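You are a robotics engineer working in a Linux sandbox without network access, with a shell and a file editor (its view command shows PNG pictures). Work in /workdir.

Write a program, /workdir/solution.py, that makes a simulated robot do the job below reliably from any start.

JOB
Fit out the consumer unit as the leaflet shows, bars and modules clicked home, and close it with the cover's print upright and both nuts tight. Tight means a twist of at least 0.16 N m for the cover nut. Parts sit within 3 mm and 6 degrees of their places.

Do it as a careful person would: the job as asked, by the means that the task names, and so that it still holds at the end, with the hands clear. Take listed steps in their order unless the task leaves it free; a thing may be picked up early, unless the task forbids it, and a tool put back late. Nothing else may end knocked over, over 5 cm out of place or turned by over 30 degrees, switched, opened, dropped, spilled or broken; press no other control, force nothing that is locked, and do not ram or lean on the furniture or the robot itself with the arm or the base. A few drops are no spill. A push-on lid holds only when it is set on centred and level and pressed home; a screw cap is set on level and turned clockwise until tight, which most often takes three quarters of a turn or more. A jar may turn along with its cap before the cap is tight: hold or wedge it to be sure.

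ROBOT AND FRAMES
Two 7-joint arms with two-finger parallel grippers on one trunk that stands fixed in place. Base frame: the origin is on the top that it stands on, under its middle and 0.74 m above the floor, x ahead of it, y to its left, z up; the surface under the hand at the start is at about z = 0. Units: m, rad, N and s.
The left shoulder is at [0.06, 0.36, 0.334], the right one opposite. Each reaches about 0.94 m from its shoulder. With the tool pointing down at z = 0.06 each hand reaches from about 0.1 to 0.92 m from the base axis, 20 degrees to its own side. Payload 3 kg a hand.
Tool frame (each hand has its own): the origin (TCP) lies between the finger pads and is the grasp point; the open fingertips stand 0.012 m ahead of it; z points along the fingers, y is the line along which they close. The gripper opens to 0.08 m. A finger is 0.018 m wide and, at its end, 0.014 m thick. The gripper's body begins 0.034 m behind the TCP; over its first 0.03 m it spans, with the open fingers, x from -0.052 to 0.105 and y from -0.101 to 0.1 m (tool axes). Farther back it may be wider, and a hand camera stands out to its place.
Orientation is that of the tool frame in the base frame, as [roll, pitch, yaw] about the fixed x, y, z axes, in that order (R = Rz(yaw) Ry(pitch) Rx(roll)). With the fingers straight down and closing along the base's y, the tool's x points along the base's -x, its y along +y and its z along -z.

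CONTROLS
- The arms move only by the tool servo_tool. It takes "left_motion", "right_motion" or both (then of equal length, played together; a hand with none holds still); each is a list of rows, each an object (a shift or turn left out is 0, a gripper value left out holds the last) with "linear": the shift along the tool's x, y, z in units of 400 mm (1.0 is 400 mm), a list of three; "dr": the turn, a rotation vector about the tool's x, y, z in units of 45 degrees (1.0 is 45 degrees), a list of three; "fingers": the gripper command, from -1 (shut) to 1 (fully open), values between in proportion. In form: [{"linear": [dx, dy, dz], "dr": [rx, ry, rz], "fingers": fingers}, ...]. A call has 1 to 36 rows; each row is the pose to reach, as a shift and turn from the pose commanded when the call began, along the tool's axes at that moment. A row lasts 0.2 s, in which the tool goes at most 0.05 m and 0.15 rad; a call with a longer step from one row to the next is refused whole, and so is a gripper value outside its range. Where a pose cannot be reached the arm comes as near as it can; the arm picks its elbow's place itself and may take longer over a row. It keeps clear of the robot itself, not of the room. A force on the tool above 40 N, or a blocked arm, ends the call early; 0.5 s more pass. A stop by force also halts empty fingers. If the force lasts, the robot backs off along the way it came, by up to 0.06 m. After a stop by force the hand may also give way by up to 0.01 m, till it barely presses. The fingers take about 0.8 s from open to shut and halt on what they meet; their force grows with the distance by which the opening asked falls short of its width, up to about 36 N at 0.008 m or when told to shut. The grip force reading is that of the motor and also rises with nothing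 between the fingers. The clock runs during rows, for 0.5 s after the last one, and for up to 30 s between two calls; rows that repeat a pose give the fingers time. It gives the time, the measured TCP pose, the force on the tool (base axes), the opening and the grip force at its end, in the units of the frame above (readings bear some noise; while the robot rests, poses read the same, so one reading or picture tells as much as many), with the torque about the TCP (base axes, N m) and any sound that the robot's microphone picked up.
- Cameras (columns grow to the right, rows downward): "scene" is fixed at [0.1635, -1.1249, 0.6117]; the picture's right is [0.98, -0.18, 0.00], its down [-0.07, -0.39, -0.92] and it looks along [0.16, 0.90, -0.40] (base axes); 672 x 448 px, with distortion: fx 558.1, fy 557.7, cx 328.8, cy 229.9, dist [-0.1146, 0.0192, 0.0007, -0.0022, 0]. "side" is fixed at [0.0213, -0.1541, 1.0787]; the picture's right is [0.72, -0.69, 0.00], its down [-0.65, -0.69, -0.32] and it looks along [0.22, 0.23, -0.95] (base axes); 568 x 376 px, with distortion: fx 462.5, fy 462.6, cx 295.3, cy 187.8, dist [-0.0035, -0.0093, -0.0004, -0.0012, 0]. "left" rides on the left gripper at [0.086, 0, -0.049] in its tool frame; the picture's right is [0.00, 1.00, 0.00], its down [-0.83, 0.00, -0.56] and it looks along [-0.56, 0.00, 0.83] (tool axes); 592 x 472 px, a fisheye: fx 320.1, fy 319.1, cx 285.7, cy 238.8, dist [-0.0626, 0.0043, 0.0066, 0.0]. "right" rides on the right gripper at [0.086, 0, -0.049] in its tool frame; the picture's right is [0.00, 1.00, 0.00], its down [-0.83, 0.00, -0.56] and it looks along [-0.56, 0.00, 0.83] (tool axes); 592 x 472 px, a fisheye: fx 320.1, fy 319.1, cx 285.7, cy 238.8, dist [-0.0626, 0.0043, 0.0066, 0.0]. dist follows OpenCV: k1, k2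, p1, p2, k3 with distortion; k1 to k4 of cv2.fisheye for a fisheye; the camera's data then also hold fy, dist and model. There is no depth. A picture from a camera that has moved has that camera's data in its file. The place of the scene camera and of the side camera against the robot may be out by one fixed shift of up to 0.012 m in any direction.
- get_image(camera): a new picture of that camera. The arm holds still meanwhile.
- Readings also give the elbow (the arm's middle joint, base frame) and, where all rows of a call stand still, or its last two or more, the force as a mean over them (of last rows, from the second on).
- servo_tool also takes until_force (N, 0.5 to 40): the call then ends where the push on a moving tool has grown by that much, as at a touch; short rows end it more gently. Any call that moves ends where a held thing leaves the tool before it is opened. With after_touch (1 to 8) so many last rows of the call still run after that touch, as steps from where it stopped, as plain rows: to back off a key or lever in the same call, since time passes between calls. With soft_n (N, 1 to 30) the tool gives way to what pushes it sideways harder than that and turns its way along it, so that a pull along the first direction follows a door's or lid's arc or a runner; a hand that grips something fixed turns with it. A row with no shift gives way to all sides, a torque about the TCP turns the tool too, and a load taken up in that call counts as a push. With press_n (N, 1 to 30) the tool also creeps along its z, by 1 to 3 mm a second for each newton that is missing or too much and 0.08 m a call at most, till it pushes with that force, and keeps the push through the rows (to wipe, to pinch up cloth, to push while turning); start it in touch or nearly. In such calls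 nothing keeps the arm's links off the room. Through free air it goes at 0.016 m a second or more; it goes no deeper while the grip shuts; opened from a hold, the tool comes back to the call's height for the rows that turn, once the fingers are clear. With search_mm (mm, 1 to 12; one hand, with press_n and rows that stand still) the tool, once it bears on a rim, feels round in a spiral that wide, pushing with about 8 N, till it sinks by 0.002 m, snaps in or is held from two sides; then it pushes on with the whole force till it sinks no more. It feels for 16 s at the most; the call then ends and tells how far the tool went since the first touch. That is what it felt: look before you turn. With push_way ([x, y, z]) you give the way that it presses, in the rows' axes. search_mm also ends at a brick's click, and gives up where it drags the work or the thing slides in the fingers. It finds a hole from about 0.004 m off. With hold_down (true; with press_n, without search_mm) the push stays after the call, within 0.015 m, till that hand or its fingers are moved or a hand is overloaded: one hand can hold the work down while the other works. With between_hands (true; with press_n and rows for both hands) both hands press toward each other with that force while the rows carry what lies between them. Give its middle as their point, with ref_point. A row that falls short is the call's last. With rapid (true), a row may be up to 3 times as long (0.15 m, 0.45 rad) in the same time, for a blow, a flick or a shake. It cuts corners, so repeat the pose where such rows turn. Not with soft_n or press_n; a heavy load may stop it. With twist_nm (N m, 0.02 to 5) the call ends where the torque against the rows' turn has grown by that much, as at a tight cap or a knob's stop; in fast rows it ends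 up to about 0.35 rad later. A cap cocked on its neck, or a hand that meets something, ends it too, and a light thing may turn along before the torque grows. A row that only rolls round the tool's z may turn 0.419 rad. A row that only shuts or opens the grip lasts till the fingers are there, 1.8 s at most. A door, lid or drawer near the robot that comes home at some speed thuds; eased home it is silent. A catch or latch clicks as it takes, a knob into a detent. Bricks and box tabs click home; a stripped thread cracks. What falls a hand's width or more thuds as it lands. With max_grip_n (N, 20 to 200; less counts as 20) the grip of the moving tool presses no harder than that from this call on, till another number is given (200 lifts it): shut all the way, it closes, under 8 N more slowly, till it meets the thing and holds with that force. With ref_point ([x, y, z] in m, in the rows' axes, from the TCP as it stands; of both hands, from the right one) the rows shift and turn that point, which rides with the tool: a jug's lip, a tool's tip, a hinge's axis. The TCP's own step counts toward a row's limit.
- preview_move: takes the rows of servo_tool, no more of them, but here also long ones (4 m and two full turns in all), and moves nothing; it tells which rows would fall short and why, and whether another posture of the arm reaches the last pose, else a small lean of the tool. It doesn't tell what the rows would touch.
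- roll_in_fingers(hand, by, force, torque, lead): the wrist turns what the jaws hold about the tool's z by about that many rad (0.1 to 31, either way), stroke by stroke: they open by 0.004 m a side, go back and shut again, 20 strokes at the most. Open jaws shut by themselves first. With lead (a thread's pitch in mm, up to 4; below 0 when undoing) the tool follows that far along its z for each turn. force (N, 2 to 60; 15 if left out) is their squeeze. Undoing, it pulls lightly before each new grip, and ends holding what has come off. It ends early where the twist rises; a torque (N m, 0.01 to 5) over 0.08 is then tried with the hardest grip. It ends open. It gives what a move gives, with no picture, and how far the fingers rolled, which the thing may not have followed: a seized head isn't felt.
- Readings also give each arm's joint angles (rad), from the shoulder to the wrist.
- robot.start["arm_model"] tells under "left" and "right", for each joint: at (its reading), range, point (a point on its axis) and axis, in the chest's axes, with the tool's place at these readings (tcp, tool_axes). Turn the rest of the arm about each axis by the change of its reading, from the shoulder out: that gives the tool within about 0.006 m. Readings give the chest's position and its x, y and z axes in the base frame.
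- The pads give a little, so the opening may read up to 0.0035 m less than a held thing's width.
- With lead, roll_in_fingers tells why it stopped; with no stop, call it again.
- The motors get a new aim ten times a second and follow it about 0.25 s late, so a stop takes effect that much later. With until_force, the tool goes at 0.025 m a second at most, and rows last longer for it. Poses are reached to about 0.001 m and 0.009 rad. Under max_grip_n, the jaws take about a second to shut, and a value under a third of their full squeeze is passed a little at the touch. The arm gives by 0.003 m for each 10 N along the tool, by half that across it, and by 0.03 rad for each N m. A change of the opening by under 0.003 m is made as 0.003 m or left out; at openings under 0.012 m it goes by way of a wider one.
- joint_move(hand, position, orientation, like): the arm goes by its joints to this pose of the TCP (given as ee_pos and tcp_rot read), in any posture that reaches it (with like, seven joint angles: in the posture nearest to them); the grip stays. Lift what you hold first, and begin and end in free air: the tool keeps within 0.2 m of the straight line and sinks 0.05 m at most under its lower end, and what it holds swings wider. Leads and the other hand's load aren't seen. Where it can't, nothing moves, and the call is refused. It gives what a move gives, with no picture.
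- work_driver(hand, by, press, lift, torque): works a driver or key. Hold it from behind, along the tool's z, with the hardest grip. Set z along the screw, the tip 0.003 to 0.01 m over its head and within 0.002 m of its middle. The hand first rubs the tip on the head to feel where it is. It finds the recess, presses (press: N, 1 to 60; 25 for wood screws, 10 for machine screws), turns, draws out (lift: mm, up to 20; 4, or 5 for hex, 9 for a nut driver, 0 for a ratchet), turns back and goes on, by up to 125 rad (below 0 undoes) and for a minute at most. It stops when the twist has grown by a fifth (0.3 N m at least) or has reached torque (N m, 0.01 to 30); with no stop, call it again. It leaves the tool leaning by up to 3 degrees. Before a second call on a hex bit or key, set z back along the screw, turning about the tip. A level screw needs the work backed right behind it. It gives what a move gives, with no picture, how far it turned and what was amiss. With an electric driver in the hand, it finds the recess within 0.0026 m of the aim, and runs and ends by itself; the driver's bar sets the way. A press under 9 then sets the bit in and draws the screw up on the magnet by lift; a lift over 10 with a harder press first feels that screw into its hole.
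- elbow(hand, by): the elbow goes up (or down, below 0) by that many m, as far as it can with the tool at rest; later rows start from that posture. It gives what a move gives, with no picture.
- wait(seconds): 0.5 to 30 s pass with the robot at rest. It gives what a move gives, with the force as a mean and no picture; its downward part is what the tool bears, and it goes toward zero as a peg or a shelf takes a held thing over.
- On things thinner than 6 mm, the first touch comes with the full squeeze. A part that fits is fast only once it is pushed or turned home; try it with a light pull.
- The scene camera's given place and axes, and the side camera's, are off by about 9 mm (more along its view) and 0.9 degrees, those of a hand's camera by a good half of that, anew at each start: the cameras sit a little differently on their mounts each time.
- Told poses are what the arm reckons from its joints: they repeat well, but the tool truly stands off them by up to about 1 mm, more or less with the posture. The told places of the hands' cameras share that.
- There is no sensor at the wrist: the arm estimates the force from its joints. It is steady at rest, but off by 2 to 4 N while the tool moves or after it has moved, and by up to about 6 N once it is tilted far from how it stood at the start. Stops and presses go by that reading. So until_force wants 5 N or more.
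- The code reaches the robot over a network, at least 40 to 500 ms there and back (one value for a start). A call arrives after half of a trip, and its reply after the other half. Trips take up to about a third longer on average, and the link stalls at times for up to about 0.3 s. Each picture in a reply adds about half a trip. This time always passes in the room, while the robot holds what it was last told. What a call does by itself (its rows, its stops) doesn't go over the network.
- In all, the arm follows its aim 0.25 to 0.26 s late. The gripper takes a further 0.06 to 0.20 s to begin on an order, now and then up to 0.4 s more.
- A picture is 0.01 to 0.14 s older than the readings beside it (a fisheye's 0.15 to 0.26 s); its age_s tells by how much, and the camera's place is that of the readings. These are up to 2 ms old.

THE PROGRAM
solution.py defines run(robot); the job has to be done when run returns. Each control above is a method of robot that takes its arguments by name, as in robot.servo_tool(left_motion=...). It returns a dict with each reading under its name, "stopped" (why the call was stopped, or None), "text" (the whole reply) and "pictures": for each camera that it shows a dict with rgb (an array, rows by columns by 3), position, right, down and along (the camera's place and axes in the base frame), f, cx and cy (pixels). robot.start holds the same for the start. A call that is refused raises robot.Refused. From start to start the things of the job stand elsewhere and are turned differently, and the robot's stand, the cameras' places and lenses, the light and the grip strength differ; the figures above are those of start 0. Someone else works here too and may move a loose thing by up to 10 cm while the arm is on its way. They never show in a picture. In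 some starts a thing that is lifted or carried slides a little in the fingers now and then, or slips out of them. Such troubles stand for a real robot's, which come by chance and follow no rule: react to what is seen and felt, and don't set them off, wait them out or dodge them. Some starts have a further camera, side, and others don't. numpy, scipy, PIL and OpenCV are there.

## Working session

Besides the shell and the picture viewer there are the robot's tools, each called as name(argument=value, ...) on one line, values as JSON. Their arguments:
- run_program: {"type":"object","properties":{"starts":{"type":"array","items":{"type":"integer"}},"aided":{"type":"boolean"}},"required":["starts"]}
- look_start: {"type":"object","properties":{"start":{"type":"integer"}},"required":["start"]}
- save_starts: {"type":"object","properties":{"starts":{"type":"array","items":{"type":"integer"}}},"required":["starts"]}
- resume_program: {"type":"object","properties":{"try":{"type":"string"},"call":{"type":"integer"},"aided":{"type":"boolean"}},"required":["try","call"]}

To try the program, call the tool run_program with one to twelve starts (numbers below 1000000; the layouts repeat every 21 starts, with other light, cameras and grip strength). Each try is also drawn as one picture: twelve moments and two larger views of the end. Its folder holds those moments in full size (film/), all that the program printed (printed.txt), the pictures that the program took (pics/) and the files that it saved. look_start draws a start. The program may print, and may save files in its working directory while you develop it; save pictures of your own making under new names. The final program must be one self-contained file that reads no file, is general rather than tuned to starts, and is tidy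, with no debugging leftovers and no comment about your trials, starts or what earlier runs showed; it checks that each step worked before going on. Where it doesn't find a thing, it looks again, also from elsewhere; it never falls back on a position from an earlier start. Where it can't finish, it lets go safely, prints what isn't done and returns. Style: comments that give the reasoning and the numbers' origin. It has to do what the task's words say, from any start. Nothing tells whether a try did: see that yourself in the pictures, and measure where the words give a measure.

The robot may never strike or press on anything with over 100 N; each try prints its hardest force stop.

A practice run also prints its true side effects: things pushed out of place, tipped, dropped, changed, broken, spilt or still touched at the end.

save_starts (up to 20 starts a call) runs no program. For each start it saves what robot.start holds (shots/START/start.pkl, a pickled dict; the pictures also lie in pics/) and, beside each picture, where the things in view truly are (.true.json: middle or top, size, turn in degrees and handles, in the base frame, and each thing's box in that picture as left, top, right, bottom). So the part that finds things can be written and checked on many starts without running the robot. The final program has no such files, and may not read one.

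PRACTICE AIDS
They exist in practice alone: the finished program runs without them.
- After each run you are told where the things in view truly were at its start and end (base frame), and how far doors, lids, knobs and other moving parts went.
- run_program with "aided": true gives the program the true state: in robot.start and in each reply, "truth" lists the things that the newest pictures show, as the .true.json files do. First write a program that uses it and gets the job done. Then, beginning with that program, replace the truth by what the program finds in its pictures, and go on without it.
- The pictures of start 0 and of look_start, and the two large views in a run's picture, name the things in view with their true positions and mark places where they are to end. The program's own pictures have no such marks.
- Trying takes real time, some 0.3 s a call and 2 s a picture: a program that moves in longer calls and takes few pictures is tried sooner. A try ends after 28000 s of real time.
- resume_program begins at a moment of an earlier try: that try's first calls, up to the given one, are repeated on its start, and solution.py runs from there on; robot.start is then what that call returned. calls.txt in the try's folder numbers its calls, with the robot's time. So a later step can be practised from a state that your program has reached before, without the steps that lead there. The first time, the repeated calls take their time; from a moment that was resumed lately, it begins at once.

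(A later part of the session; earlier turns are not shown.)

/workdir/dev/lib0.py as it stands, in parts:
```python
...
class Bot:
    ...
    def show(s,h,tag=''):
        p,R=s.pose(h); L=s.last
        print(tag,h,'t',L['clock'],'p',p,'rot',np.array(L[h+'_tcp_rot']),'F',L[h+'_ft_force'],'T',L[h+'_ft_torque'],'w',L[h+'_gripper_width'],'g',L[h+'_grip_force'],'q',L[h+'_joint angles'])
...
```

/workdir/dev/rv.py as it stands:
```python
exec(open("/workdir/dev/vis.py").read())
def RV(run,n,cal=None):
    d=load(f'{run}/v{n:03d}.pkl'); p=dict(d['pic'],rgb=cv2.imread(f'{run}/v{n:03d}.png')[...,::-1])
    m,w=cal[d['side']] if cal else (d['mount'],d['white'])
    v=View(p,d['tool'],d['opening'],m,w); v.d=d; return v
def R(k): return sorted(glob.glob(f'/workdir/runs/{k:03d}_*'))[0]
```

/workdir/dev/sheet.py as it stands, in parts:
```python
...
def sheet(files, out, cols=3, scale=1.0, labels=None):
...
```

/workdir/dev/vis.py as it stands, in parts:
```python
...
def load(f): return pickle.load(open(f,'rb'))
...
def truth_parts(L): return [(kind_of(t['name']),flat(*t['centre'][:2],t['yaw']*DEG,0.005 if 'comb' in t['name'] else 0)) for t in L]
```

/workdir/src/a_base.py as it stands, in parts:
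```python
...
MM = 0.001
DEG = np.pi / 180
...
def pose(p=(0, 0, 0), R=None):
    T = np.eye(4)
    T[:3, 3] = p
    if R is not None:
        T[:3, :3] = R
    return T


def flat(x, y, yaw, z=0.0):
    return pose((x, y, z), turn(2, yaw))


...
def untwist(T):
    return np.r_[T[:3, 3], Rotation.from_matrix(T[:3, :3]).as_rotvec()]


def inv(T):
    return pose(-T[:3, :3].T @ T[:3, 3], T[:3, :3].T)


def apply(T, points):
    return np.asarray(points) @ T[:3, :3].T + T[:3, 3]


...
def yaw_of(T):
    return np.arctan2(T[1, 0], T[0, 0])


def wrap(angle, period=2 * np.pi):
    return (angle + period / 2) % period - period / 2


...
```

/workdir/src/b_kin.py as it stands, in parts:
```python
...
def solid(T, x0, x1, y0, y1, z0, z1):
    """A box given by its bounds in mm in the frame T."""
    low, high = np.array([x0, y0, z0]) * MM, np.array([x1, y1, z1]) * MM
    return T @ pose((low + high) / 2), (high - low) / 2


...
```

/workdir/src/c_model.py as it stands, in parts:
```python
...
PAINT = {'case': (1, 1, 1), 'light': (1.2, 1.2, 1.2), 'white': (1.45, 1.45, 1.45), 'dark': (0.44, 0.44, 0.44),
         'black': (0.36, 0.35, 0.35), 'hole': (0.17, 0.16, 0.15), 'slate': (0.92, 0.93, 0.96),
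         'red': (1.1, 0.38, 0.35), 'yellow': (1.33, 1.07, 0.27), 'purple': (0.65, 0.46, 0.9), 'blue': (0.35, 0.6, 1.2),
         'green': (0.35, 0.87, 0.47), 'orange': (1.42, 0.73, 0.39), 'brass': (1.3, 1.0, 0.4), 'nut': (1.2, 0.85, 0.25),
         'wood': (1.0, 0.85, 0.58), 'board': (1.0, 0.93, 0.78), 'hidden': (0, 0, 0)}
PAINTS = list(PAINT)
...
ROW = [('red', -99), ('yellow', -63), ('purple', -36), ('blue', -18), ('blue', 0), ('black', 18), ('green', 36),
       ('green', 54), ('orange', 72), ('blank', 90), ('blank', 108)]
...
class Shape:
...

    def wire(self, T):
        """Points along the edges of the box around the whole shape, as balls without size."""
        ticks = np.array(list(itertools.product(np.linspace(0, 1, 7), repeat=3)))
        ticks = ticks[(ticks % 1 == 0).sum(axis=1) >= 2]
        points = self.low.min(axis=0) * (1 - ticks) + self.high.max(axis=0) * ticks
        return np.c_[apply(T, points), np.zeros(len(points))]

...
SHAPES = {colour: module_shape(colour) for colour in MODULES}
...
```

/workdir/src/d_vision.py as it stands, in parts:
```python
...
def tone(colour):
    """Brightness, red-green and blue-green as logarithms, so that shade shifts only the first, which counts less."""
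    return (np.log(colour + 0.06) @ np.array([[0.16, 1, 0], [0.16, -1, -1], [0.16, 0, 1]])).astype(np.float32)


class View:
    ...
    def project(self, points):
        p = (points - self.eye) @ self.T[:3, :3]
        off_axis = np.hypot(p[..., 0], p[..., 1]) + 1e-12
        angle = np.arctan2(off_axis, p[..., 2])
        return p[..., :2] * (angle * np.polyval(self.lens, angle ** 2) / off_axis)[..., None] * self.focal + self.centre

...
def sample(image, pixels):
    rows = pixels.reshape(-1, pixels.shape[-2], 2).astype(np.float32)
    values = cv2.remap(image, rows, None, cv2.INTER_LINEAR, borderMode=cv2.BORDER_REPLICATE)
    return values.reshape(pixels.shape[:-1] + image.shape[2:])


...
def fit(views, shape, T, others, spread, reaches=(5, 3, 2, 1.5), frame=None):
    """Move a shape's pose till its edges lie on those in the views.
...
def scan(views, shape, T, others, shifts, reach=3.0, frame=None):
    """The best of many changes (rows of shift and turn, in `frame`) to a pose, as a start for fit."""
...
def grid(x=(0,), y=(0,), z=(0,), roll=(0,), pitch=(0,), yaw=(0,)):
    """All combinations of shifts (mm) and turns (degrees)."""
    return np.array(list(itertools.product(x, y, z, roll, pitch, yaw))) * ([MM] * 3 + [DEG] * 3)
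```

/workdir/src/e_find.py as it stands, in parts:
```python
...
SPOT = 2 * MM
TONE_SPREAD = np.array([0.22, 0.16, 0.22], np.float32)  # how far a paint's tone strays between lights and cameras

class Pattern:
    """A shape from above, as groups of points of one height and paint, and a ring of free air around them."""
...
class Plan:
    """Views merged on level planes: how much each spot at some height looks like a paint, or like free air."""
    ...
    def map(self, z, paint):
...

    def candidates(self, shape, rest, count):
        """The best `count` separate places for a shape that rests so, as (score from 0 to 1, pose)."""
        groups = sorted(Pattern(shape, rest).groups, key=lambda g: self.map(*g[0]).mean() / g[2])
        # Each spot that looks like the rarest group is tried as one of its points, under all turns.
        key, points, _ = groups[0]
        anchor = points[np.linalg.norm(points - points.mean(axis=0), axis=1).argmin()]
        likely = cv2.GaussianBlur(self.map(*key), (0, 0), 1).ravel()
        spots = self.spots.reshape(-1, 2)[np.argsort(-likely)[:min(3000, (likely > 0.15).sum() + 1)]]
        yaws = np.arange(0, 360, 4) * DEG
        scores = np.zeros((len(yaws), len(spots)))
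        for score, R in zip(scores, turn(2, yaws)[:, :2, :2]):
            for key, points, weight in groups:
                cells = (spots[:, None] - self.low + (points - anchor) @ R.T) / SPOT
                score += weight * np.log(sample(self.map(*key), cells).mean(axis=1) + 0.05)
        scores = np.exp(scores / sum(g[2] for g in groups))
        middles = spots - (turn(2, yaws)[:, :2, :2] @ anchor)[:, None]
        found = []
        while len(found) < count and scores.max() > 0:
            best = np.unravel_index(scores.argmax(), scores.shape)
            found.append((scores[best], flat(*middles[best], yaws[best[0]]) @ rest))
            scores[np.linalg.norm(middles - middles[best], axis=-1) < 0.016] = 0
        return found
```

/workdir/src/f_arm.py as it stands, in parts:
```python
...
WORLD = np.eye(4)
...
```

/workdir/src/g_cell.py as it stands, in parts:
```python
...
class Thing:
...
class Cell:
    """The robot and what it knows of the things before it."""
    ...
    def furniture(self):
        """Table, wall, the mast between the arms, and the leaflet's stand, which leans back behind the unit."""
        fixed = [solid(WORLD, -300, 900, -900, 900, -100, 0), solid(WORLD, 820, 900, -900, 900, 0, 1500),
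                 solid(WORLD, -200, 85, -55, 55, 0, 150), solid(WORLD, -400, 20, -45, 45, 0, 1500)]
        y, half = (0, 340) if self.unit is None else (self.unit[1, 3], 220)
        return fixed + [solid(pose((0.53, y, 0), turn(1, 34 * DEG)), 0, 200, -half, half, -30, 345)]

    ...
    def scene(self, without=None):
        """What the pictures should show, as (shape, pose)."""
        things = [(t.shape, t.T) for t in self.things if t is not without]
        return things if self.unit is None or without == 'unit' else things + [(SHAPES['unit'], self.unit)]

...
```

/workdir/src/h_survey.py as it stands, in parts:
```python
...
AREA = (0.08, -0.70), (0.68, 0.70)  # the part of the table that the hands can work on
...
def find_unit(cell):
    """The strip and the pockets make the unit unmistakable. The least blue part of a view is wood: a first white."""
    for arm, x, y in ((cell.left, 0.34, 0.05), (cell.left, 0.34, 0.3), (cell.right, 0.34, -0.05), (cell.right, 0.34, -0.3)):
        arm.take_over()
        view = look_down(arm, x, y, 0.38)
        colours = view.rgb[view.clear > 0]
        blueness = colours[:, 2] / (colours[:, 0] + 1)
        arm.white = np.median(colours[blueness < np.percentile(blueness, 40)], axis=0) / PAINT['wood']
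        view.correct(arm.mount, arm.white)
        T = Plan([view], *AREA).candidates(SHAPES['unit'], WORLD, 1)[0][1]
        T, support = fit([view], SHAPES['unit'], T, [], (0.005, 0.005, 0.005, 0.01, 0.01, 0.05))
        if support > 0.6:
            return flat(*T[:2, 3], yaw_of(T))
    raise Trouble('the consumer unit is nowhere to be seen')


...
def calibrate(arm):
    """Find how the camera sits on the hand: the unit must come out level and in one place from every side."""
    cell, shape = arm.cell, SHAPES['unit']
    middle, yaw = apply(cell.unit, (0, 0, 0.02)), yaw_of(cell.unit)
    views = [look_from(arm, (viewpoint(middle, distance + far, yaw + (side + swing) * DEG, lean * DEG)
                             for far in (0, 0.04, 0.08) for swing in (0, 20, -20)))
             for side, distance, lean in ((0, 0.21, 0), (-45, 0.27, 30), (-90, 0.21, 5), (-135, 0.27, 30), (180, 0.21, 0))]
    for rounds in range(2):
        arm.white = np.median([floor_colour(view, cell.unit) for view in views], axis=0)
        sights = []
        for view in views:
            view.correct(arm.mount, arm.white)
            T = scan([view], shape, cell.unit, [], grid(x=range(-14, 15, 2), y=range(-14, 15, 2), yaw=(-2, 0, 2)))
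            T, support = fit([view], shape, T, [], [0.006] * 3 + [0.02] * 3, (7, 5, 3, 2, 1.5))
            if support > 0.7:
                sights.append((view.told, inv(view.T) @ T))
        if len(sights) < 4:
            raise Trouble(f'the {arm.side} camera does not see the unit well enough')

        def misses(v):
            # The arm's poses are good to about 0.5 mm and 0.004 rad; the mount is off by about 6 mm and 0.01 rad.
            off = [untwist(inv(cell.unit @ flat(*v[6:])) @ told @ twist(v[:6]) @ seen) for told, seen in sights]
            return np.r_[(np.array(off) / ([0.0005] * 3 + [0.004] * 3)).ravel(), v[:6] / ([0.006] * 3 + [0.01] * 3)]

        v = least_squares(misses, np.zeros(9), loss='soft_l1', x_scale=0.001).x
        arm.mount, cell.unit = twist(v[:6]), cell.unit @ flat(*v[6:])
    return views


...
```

View /workdir/view/a.png

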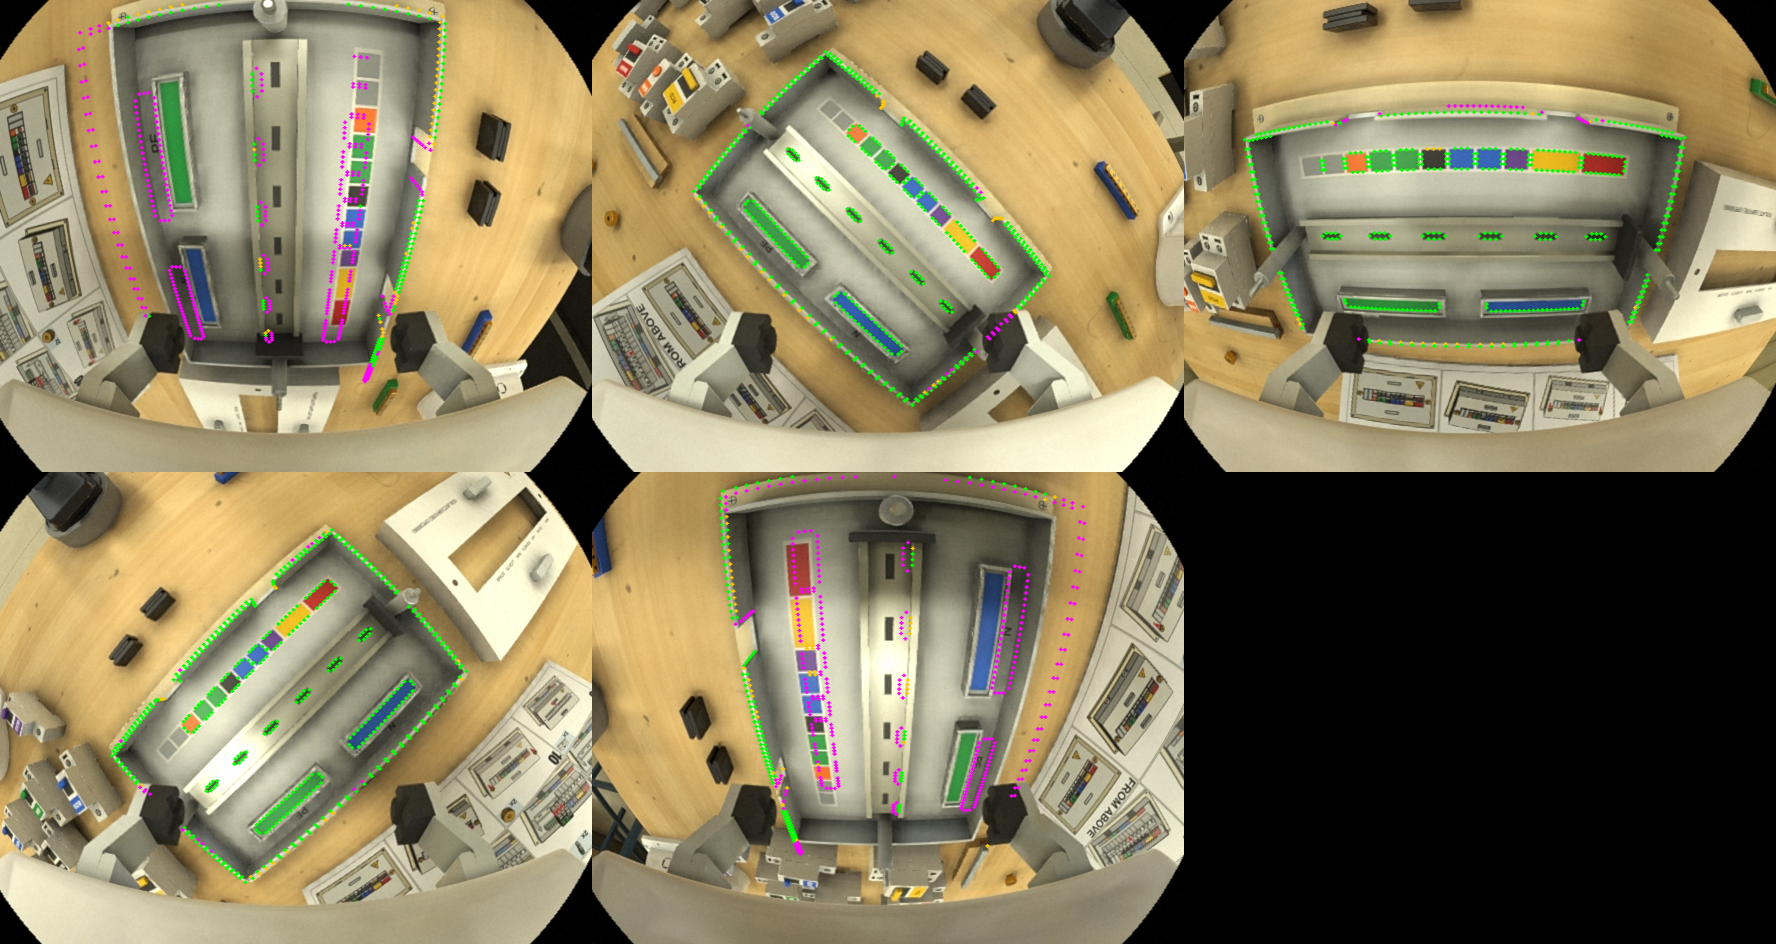

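```bash
cd /workdir; python3 - <<'EOF'
s=open('src/h_survey.py').read()
s=s.replace("""    for rounds in range(2):
        arm.white""","""    for needed, span in ((2, 18), (3, 6), (4, 3)):
        steps = np.arange(-span, span + 1, 3)
        arm.white""")
s=s.replace("grid(x=range(-14, 15, 2), y=range(-14, 15, 2), yaw=(-2, 0, 2)))","grid(steps, steps, steps[::2], yaw=(-1, 1)), 4)")
s=s.replace("if len(sights) < 4:","if len(sights) < needed:")
s=s.replace("(0.005, 0.005, 0.005, 0.01, 0.01, 0.05))","(0.008, 0.008, 0.008, 0.01, 0.01, 0.05), (7, 5, 3, 2))")
s=s.replace("T = Plan([view], *AREA).candidates(SHAPES['unit'], WORLD, 1)[0][1]","T = next(Plan([view], *AREA).candidates(SHAPES['unit'], WORLD, []))[1]")
s+='''

WANTED = ['cover', 'neutral', 'earth'] + [colour for colour, _ in ROW] + ['comb', 'inlet', 'inlet', 'nut', 'nut']
ON_TABLE = (0.004, 0.004, 0.0007, 0.004, 0.004, 0.1)  # how far a thing that stands on the table may be off


def best_views(views, T, count=3):
    """The nearest views that show a place."""
    shown = [v for v in views if sample(v.clear, v.project(T[None, None, :3, 3]))[0, 0] > 0.5]
    return sorted(shown, key=lambda v: np.linalg.norm(v.eye - T[:3, 3]))[:count]


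def refine(views, shape, T, others, span=4.5):
    """The exact pose of a thing on the table near T, and the share of its edges that the views have there."""
    frame, steps = pose(T[:3, 3]), np.arange(-span, span + 0.1, 1.5)
    T = scan(views, shape, T, others, grid(steps, steps, yaw=range(-9, 10, 3)), 2.5, frame)
    return fit(views, shape, T, others, ON_TABLE, (3, 2, 1.5), pose(T[:3, 3]))


def take_stock(cell, views, area=AREA):
    """Add to the known things those that are still missing and that the views show."""
    plan = Plan(views, *area)
    for kind in dict.fromkeys(WANTED):
        missing = WANTED.count(kind) - sum(t.kind == kind for t in cell.things)
        shape, found = SHAPES[kind], []
        rest = pose((0, 0, 0.005)) if kind == 'comb' else WORLD
        taken = cell.furniture()[1:] + [s.bounds(T) for s, T in cell.scene()]
        for score, T in itertools.islice(plan.candidates(shape, rest, taken), missing and missing + 4):
            for guess in (T, T @ flat(0, 0, np.pi)):
                guess, support = refine(best_views(views, T), shape, guess, cell.scene())
                found.append((score, support, guess))
        print(kind, [(round(a,2),round(b,2),T[:2,3].round(3).tolist(),round(yaw_of(T)/DEG)) for a,b,T in sorted(found,key=lambda f:-f[0]*f[1])[:missing*2+3]])
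        for score, support, T in sorted(found, key=lambda f: -f[0] * f[1]):
            if missing and all(np.linalg.norm(T[:2, 3] - t.T[:2, 3]) > 0.018 for t in cell.things):
                cell.things.append(Thing(kind, T))
                missing -= 1
'''
open('src/h_survey.py','w').write(s)
s=open('src/e_find.py').read()
s=s.replace('''    def candidates(self, shape, rest, count):
        """The best `count` separate places for a shape that rests so, as (score from 0 to 1, pose)."""''','''    def candidates(self, shape, rest, taken):
        """Places for a shape that rests so, outside the boxes `taken`: (score from 0 to 1, pose), best first."""''')
s=s.replace('''        likely = cv2.GaussianBlur(self.map(*key), (0, 0), 1).ravel()
        spots = self.spots.reshape(-1, 2)[np.argsort(-likely)[:min(3000, (likely > 0.15).sum() + 1)]]
''','''        likely, spots = cv2.GaussianBlur(self.map(*key), (0, 0), 1).ravel(), self.spots.reshape(-1, 2)
        for T, half in taken:
            likely[(np.abs(apply(inv(T), np.c_[spots, np.full(len(spots), 0.005)])) < half).all(axis=1)] = 0
        spots = spots[np.argsort(-likely)[:min(6000, (likely > 0.15).sum() + 1)]]
''')
s=s.replace('''        found = []
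        while len(found) < count and scores.max() > 0:''','''        while scores.max() > 0:''').replace("found.append((scores[best], flat(*middles[best], yaws[best[0]]) @ rest))","yield scores[best], flat(*middles[best], yaws[best[0]]) @ rest").replace("        return found\n","")
open('src/e_find.py','w').write(s)
s=open('src/c_model.py').read()
s=s.replace('''    def wire(self, T):''','''    def bounds(self, T):
        return solid(T, *np.c_[self.low.min(axis=0), self.high.max(axis=0)].ravel() / MM)

    def wire(self, T):''')
open('src/c_model.py','w').write(s)
EOF
cat >> dev/rv.py <<'EOF'
class FakeRobot:
    start=load('/workdir/shots/0/start.pkl')
def fake_cell(unit):
    c=Cell(FakeRobot()); c.unit=unit; return c
LAY=load('/workdir/dev/lay.pkl')
SURV={0:'runs/010_start0',**{s:f'runs/011_start{s}' for s in (1,3,4,5,6,7,8,9,10,12,17)}}
def survey_views(s):
    cal=load(SURV[s]+'/cal.pkl'); return cal['unit'],[RV(SURV[s],n,cal) for n in list(range(6,12))+list(range(17,23))]
EOF
cat > dev/t13.py <<'EOF'
exec(open("dev/rv.py").read())
for s in map(int,sys.argv[1:]):
    U,vs=survey_views(s); c=fake_cell(U); t0=time.time(); take_stock(c,vs); print('start',s,round(time.time()-t0,1),'s')
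    for k,T in truth_parts(LAY[s]):
        t=min([t for t in c.things if t.kind==k],key=lambda t:np.linalg.norm(t.T[:2,3]-T[:2,3])); d=untwist(inv(T)@t.T)
        if np.linalg.norm(d[:2])>0.002 or abs(wrap(d[5],np.pi if k in('inlet','neutral','earth','comb') else 2*np.pi))>0.06: print('  BAD',k,(d[:2]*1000).round(1),round(d[5]/DEG))
EOF
python3 dev/t13.py 0 | sed 's/np.float64//g;s/np.float32//g'
```

```text
cover [((0.66), (0.99), [0.396, 0.43], -83), ((0.66), (0.99), [0.396, 0.43], 97), ((0.53), (0.99), [0.396, 0.43], -83), ((0.53), (0.99), [0.396, 0.43], 97), ((0.52), (0.39), [0.377, 0.428], 97)]
neutral [((0.29), (0.43), [0.146, 0.237], -122), ((0.29), (0.43), [0.146, 0.237], 58), ((0.22), (0.14), [0.132, -0.257], 71), ((0.22), (0.14), [0.132, -0.257], -109), ((0.21), (0.12), [0.249, -0.095], 89)]
earth [((0.2), (0.11), [0.242, -0.342], 128), ((0.2), (0.11), [0.242, -0.342], -52), ((0.19), (0.11), [0.283, -0.167], -54), ((0.19), (0.11), [0.283, -0.167], 126), ((0.18), (0.1), [0.232, -0.339], 114)]
red [((0.65), (0.9), [0.376, -0.232], -92), ((0.65), (0.56), [0.379, -0.232], 88), ((0.41), (0.36), [0.375, -0.249], -92), ((0.45), (0.33), [0.376, -0.214], -92), ((0.45), (0.24), [0.376, -0.219], 88)]
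yellow [((0.68), (0.89), [0.393, -0.104], -107), ((0.68), (0.56), [0.397, -0.105], 73), ((0.43), (0.38), [0.399, -0.087], -107), ((0.44), (0.33), [0.388, -0.122], -107), ((0.32), (0.41), [0.42, -0.113], 70)]
purple [((0.65), (0.94), [0.251, -0.254], -94), ((0.65), (0.67), [0.251, -0.254], 86), ((0.36), (0.39), [0.278, -0.258], 81), ((0.34), (0.29), [0.264, -0.241], -175), ((0.32), (0.28), [0.268, -0.27], 14)]
blue [((0.6), (0.91), [0.224, -0.096], -101), ((0.61), (0.89), [0.137, -0.246], -113), ((0.61), (0.7), [0.137, -0.246], 67), ((0.6), (0.64), [0.224, -0.096], 79), ((0.35), (0.37), [0.251, -0.1], 84), ((0.35), (0.28), [0.162, -0.256], 72), ((0.31), (0.31), [0.245, -0.124], -176)]
black [((0.48), (0.18), [0.178, -0.731], -166), ((0.48), (0.18), [0.178, -0.735], 11), ((0.5), (0.14), [0.172, -0.714], 6), ((0.5), (0.12), [0.173, -0.712], -174), ((0.5), (0.1), [0.349, -0.592], -57)]
green [((0.6), (0.89), [0.282, -0.15], -80), ((0.52), (0.86), [0.249, -0.321], -65), ((0.6), (0.62), [0.286, -0.149], 100), ((0.52), (0.57), [0.249, -0.321], 114), ((0.38), (0.31), [0.263, -0.162], -39), ((0.34), (0.32), [0.308, -0.144], 107), ((0.33), (0.32), [0.273, -0.309], 120)]
orange [((0.59), (0.87), [0.393, -0.169], -98), ((0.59), (0.61), [0.393, -0.169], 82), ((0.34), (0.36), [0.378, -0.166], 75), ((0.34), (0.32), [0.374, -0.166], -106), ((0.34), (0.27), [0.381, -0.179], -30)]
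blank [((0.85), (0.94), [0.401, -0.307], -99), ((0.8), (0.94), [0.328, -0.377], -89), ((0.85), (0.85), [0.401, -0.306], 81), ((0.8), (0.87), [0.328, -0.377], 91), ((0.65), (0.39), [0.325, -0.364], -65), ((0.65), (0.33), [0.325, -0.365], 118), ((0.65), (0.16), [0.576, -0.563], -82)]
comb [((0.97), (0.9), [0.484, -0.172], 90), ((0.97), (0.9), [0.484, -0.172], -90), ((0.93), (0.77), [0.484, -0.155], -90), ((0.93), (0.77), [0.484, -0.155], 90), ((0.92), (0.76), [0.484, -0.19], 90)]
inlet [((0.92), (0.93), [0.208, 0.015], -101), ((0.92), (0.93), [0.208, 0.015], 79), ((0.91), (0.89), [0.166, 0.138], 88), ((0.91), (0.89), [0.166, 0.138], -92), ((0.69), (0.42), [0.207, 0.004], -84), ((0.69), (0.42), [0.207, 0.004], 96), ((0.63), (0.33), [0.17, 0.15], 45)]
nut [((0.83), (0.51), [0.578, -0.193], -11), ((0.83), (0.5), [0.578, -0.193], 160), ((0.67), (0.48), [0.478, -0.29], 147), ((0.67), (0.48), [0.478, -0.29], -18), ((0.5), (0.24), [0.569, -0.207], 1), ((0.5), (0.24), [0.573, -0.206], -179), ((0.47), (0.24), [0.561, -0.195], 98)]
start 0 42.9 s
  BAD comb [ 1.9 -0.8] -180
  BAD neutral [32.5 -0.9] 0
  BAD earth [706.4 246. ] -122
  BAD black [538.  -15.3] -69
```

```bash
cd /workdir; cat > dev/t14.py <<'EOF'
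exec(open("dev/rv.py").read())
import collections
acc=collections.defaultdict(list); ims=[]
for s in SURV:
    U,vs=survey_views(s); P=truth_parts(LAY[s])
    for k,T in P:
        if k in('purple','green','yellow','red','orange'): continue
        bv=best_views(vs,T,2)
        for (z,p),pts,w in Pattern(SHAPES[k],np.eye(4)).groups:
            zz=z if p is not None else 0
            X=apply(T,np.c_[pts,np.full(len(pts),zz)])
            for v in bv[:1]: acc[k,round(z*1000),PAINTS[p] if p is not None else 'wood'].append(np.median(sample(v.image,v.project(X)[None])[0],axis=0))
        if k in('neutral','earth','comb') and s<7:
            v=bv[0]; c=v.project(T[:3,3]).astype(int); im=cv2.getRectSubPix(v.rgb[...,::-1].astype(np.uint8).copy(),(150,150),tuple(map(float,c))); ims.append(cv2.resize(im,None,fx=2,fy=2,interpolation=cv2.INTER_CUBIC))
for k,a in acc.items():
    a=np.array(a); t=tone(a); print(k,np.median(a,0).round(2),PAINT[k[2]],'dtone',(np.median(t,0)-tone(np.array(PAINT[k[2]]))).round(2),'sd',t.std(0).round(2))
sheet(ims,'view/a.png',6)
EOF
python3 dev/t14.py
```

```text
('inlet', 24, 'black') [0.37 0.36 0.35] (0.36, 0.35, 0.35) dtone [ 0.    0.01 -0.04] sd [0.07 0.01 0.02]
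('inlet', 15, 'wood') [0.88 0.73 0.52] (1.0, 0.85, 0.58) dtone [-0.06  0.02  0.05] sd [0.08 0.01 0.04]
('comb', 21, 'slate') [0.97 0.99 1.01] (0.92, 0.93, 0.96) dtone [ 0.02 -0.01 -0.01] sd [0.05 0.01 0.01]
('comb', 12, 'wood') [0.92 0.83 0.59] (1.0, 0.85, 0.58) dtone [-0.02 -0.05  0.04] sd [0.07 0.04 0.03]
('cover', 39, 'white') [1.42 1.43 1.45] (1.45, 1.45, 1.45) dtone [-0.    0.01  0.01] sd [0.03 0.01 0.02]
('cover', 39, 'yellow') [1.38 1.17 0.34] (1.33, 1.07, 0.27) dtone [ 0.05 -0.05  0.12] sd [0.04 0.03 0.13]
('cover', 39, 'hole') [0.57 0.55 0.5 ] (0.17, 0.16, 0.15) dtone [ 0.48 -0.01 -0.03] sd [0.13 0.02 0.05]
('cover', 57, 'light') [1.25 1.25 1.24] (1.2, 1.2, 1.2) dtone [0.02 0.   0.  ] sd [0.04 0.01 0.01]
('cover', 33, 'wood') [1.37 1.38 1.35] (1.0, 0.85, 0.58) dtone [ 0.25 -0.14  0.34] sd [0.04 0.02 0.02]
('neutral', 15, 'blue') [0.3  0.3  0.44] (0.35, 0.6, 1.2) dtone [-0.27  0.48 -0.29] sd [0.09 0.14 0.16]
('neutral', 21, 'brass') [1.13 0.93 0.53] (1.3, 1.0, 0.4) dtone [ 0.01 -0.06  0.34] sd [0.06 0.03 0.04]
('neutral', 12, 'wood') [0.82 0.68 0.51] (1.0, 0.85, 0.58) dtone [-0.08  0.02  0.06] sd [0.04 0.01 0.05]
('earth', 15, 'green') [0.31 0.5  0.25] (0.35, 0.87, 0.47) dtone [-0.17  0.44 -0.04] sd [0.09 0.23 0.06]
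('earth', 21, 'brass') [1.25 1.03 0.56] (1.3, 1.0, 0.4) dtone [ 0.05 -0.07  0.28] sd [0.09 0.03 0.04]
('earth', 12, 'wood') [0.87 0.75 0.47] (1.0, 0.85, 0.58) dtone [-0.06  0.   -0.02] sd [0.08 0.04 0.06]
('blue', 45, 'hole') [0.53 0.52 0.48] (0.17, 0.16, 0.15) dtone [ 0.46 -0.03 -0.02] sd [0.11 0.01 0.04]
('blue', 66, 'light') [1.36 1.35 1.38] (1.2, 1.2, 1.2) dtone [0.06 0.01 0.02] sd [0.07 0.01 0.02]
('blue', 45, 'light') [1.3  1.28 1.31] (1.2, 1.2, 1.2) dtone [ 0.04  0.02 -0.01] sd [0.07 0.01 0.04]
('blue', 72, 'blue') [0.43 0.7  1.34] (0.35, 0.6, 1.2) dtone [ 0.07  0.06 -0.05] sd [0.09 0.05 0.04]
('blue', 66, 'blue') [0.81 0.97 1.4 ] (0.35, 0.6, 1.2) dtone [ 0.23  0.33 -0.27] sd [0.07 0.03 0.04]
('blue', 45, 'dark') [0.85 0.85 0.87] (0.44, 0.44, 0.44) dtone [ 0.3   0.01 -0.03] sd [0.11 0.03 0.15]
('blue', 66, 'dark') [0.47 0.48 0.51] (0.44, 0.44, 0.44) dtone [ 0.04 -0.    0.02] sd [0.1  0.01 0.03]
('blue', 45, 'wood') [0.84 0.74 0.63] (1.0, 0.85, 0.58) dtone [-0.04 -0.02  0.18] sd [0.07 0.06 0.15]
('black', 45, 'hole') [0.48 0.47 0.43] (0.17, 0.16, 0.15) dtone [ 0.41 -0.02 -0.04] sd [0.09 0.02 0.03]
('black', 72, 'black') [0.41 0.4  0.39] (0.36, 0.35, 0.35) dtone [ 0.05 -0.01 -0.03] sd [0.09 0.01 0.02]
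('black', 66, 'light') [1.35 1.34 1.33] (1.2, 1.2, 1.2) dtone [ 0.05  0.01 -0.  ] sd [0.06 0.01 0.02]
('black', 45, 'light') [1.27 1.25 1.24] (1.2, 1.2, 1.2) dtone [ 0.02  0.02 -0.01] sd [0.06 0.01 0.02]
('black', 66, 'black') [0.7  0.69 0.66] (0.36, 0.35, 0.35) dtone [ 0.28 -0.   -0.03] sd [0.08 0.01 0.02]
('black', 45, 'dark') [0.86 0.86 0.82] (0.44, 0.44, 0.44) dtone [ 0.29  0.   -0.02] sd [0.1  0.01 0.03]
('black', 66, 'dark') [0.47 0.47 0.46] (0.44, 0.44, 0.44) dtone [ 0.02  0.   -0.01] sd [0.09 0.01 0.02]
('black', 45, 'wood') [0.86 0.75 0.61] (1.0, 0.85, 0.58) dtone [-0.03 -0.01  0.11] sd [0.08 0.04 0.08]
('blank', 66, 'light') [1.4  1.41 1.46] (1.2, 1.2, 1.2) dtone [ 0.08 -0.    0.03] sd [0.07 0.01 0.03]
('blank', 45, 'hole') [0.42 0.43 0.41] (0.17, 0.16, 0.15) dtone [ 0.37 -0.05 -0.  ] sd [0.08 0.02 0.03]
('blank', 45, 'light') [1.22 1.23 1.25] (1.2, 1.2, 1.2) dtone [0.01 0.   0.01] sd [0.07 0.01 0.02]
('blank', 39, 'wood') [0.84 0.75 0.61] (1.0, 0.85, 0.58) dtone [-0.04 -0.03  0.11] sd [0.06 0.03 0.09]
```

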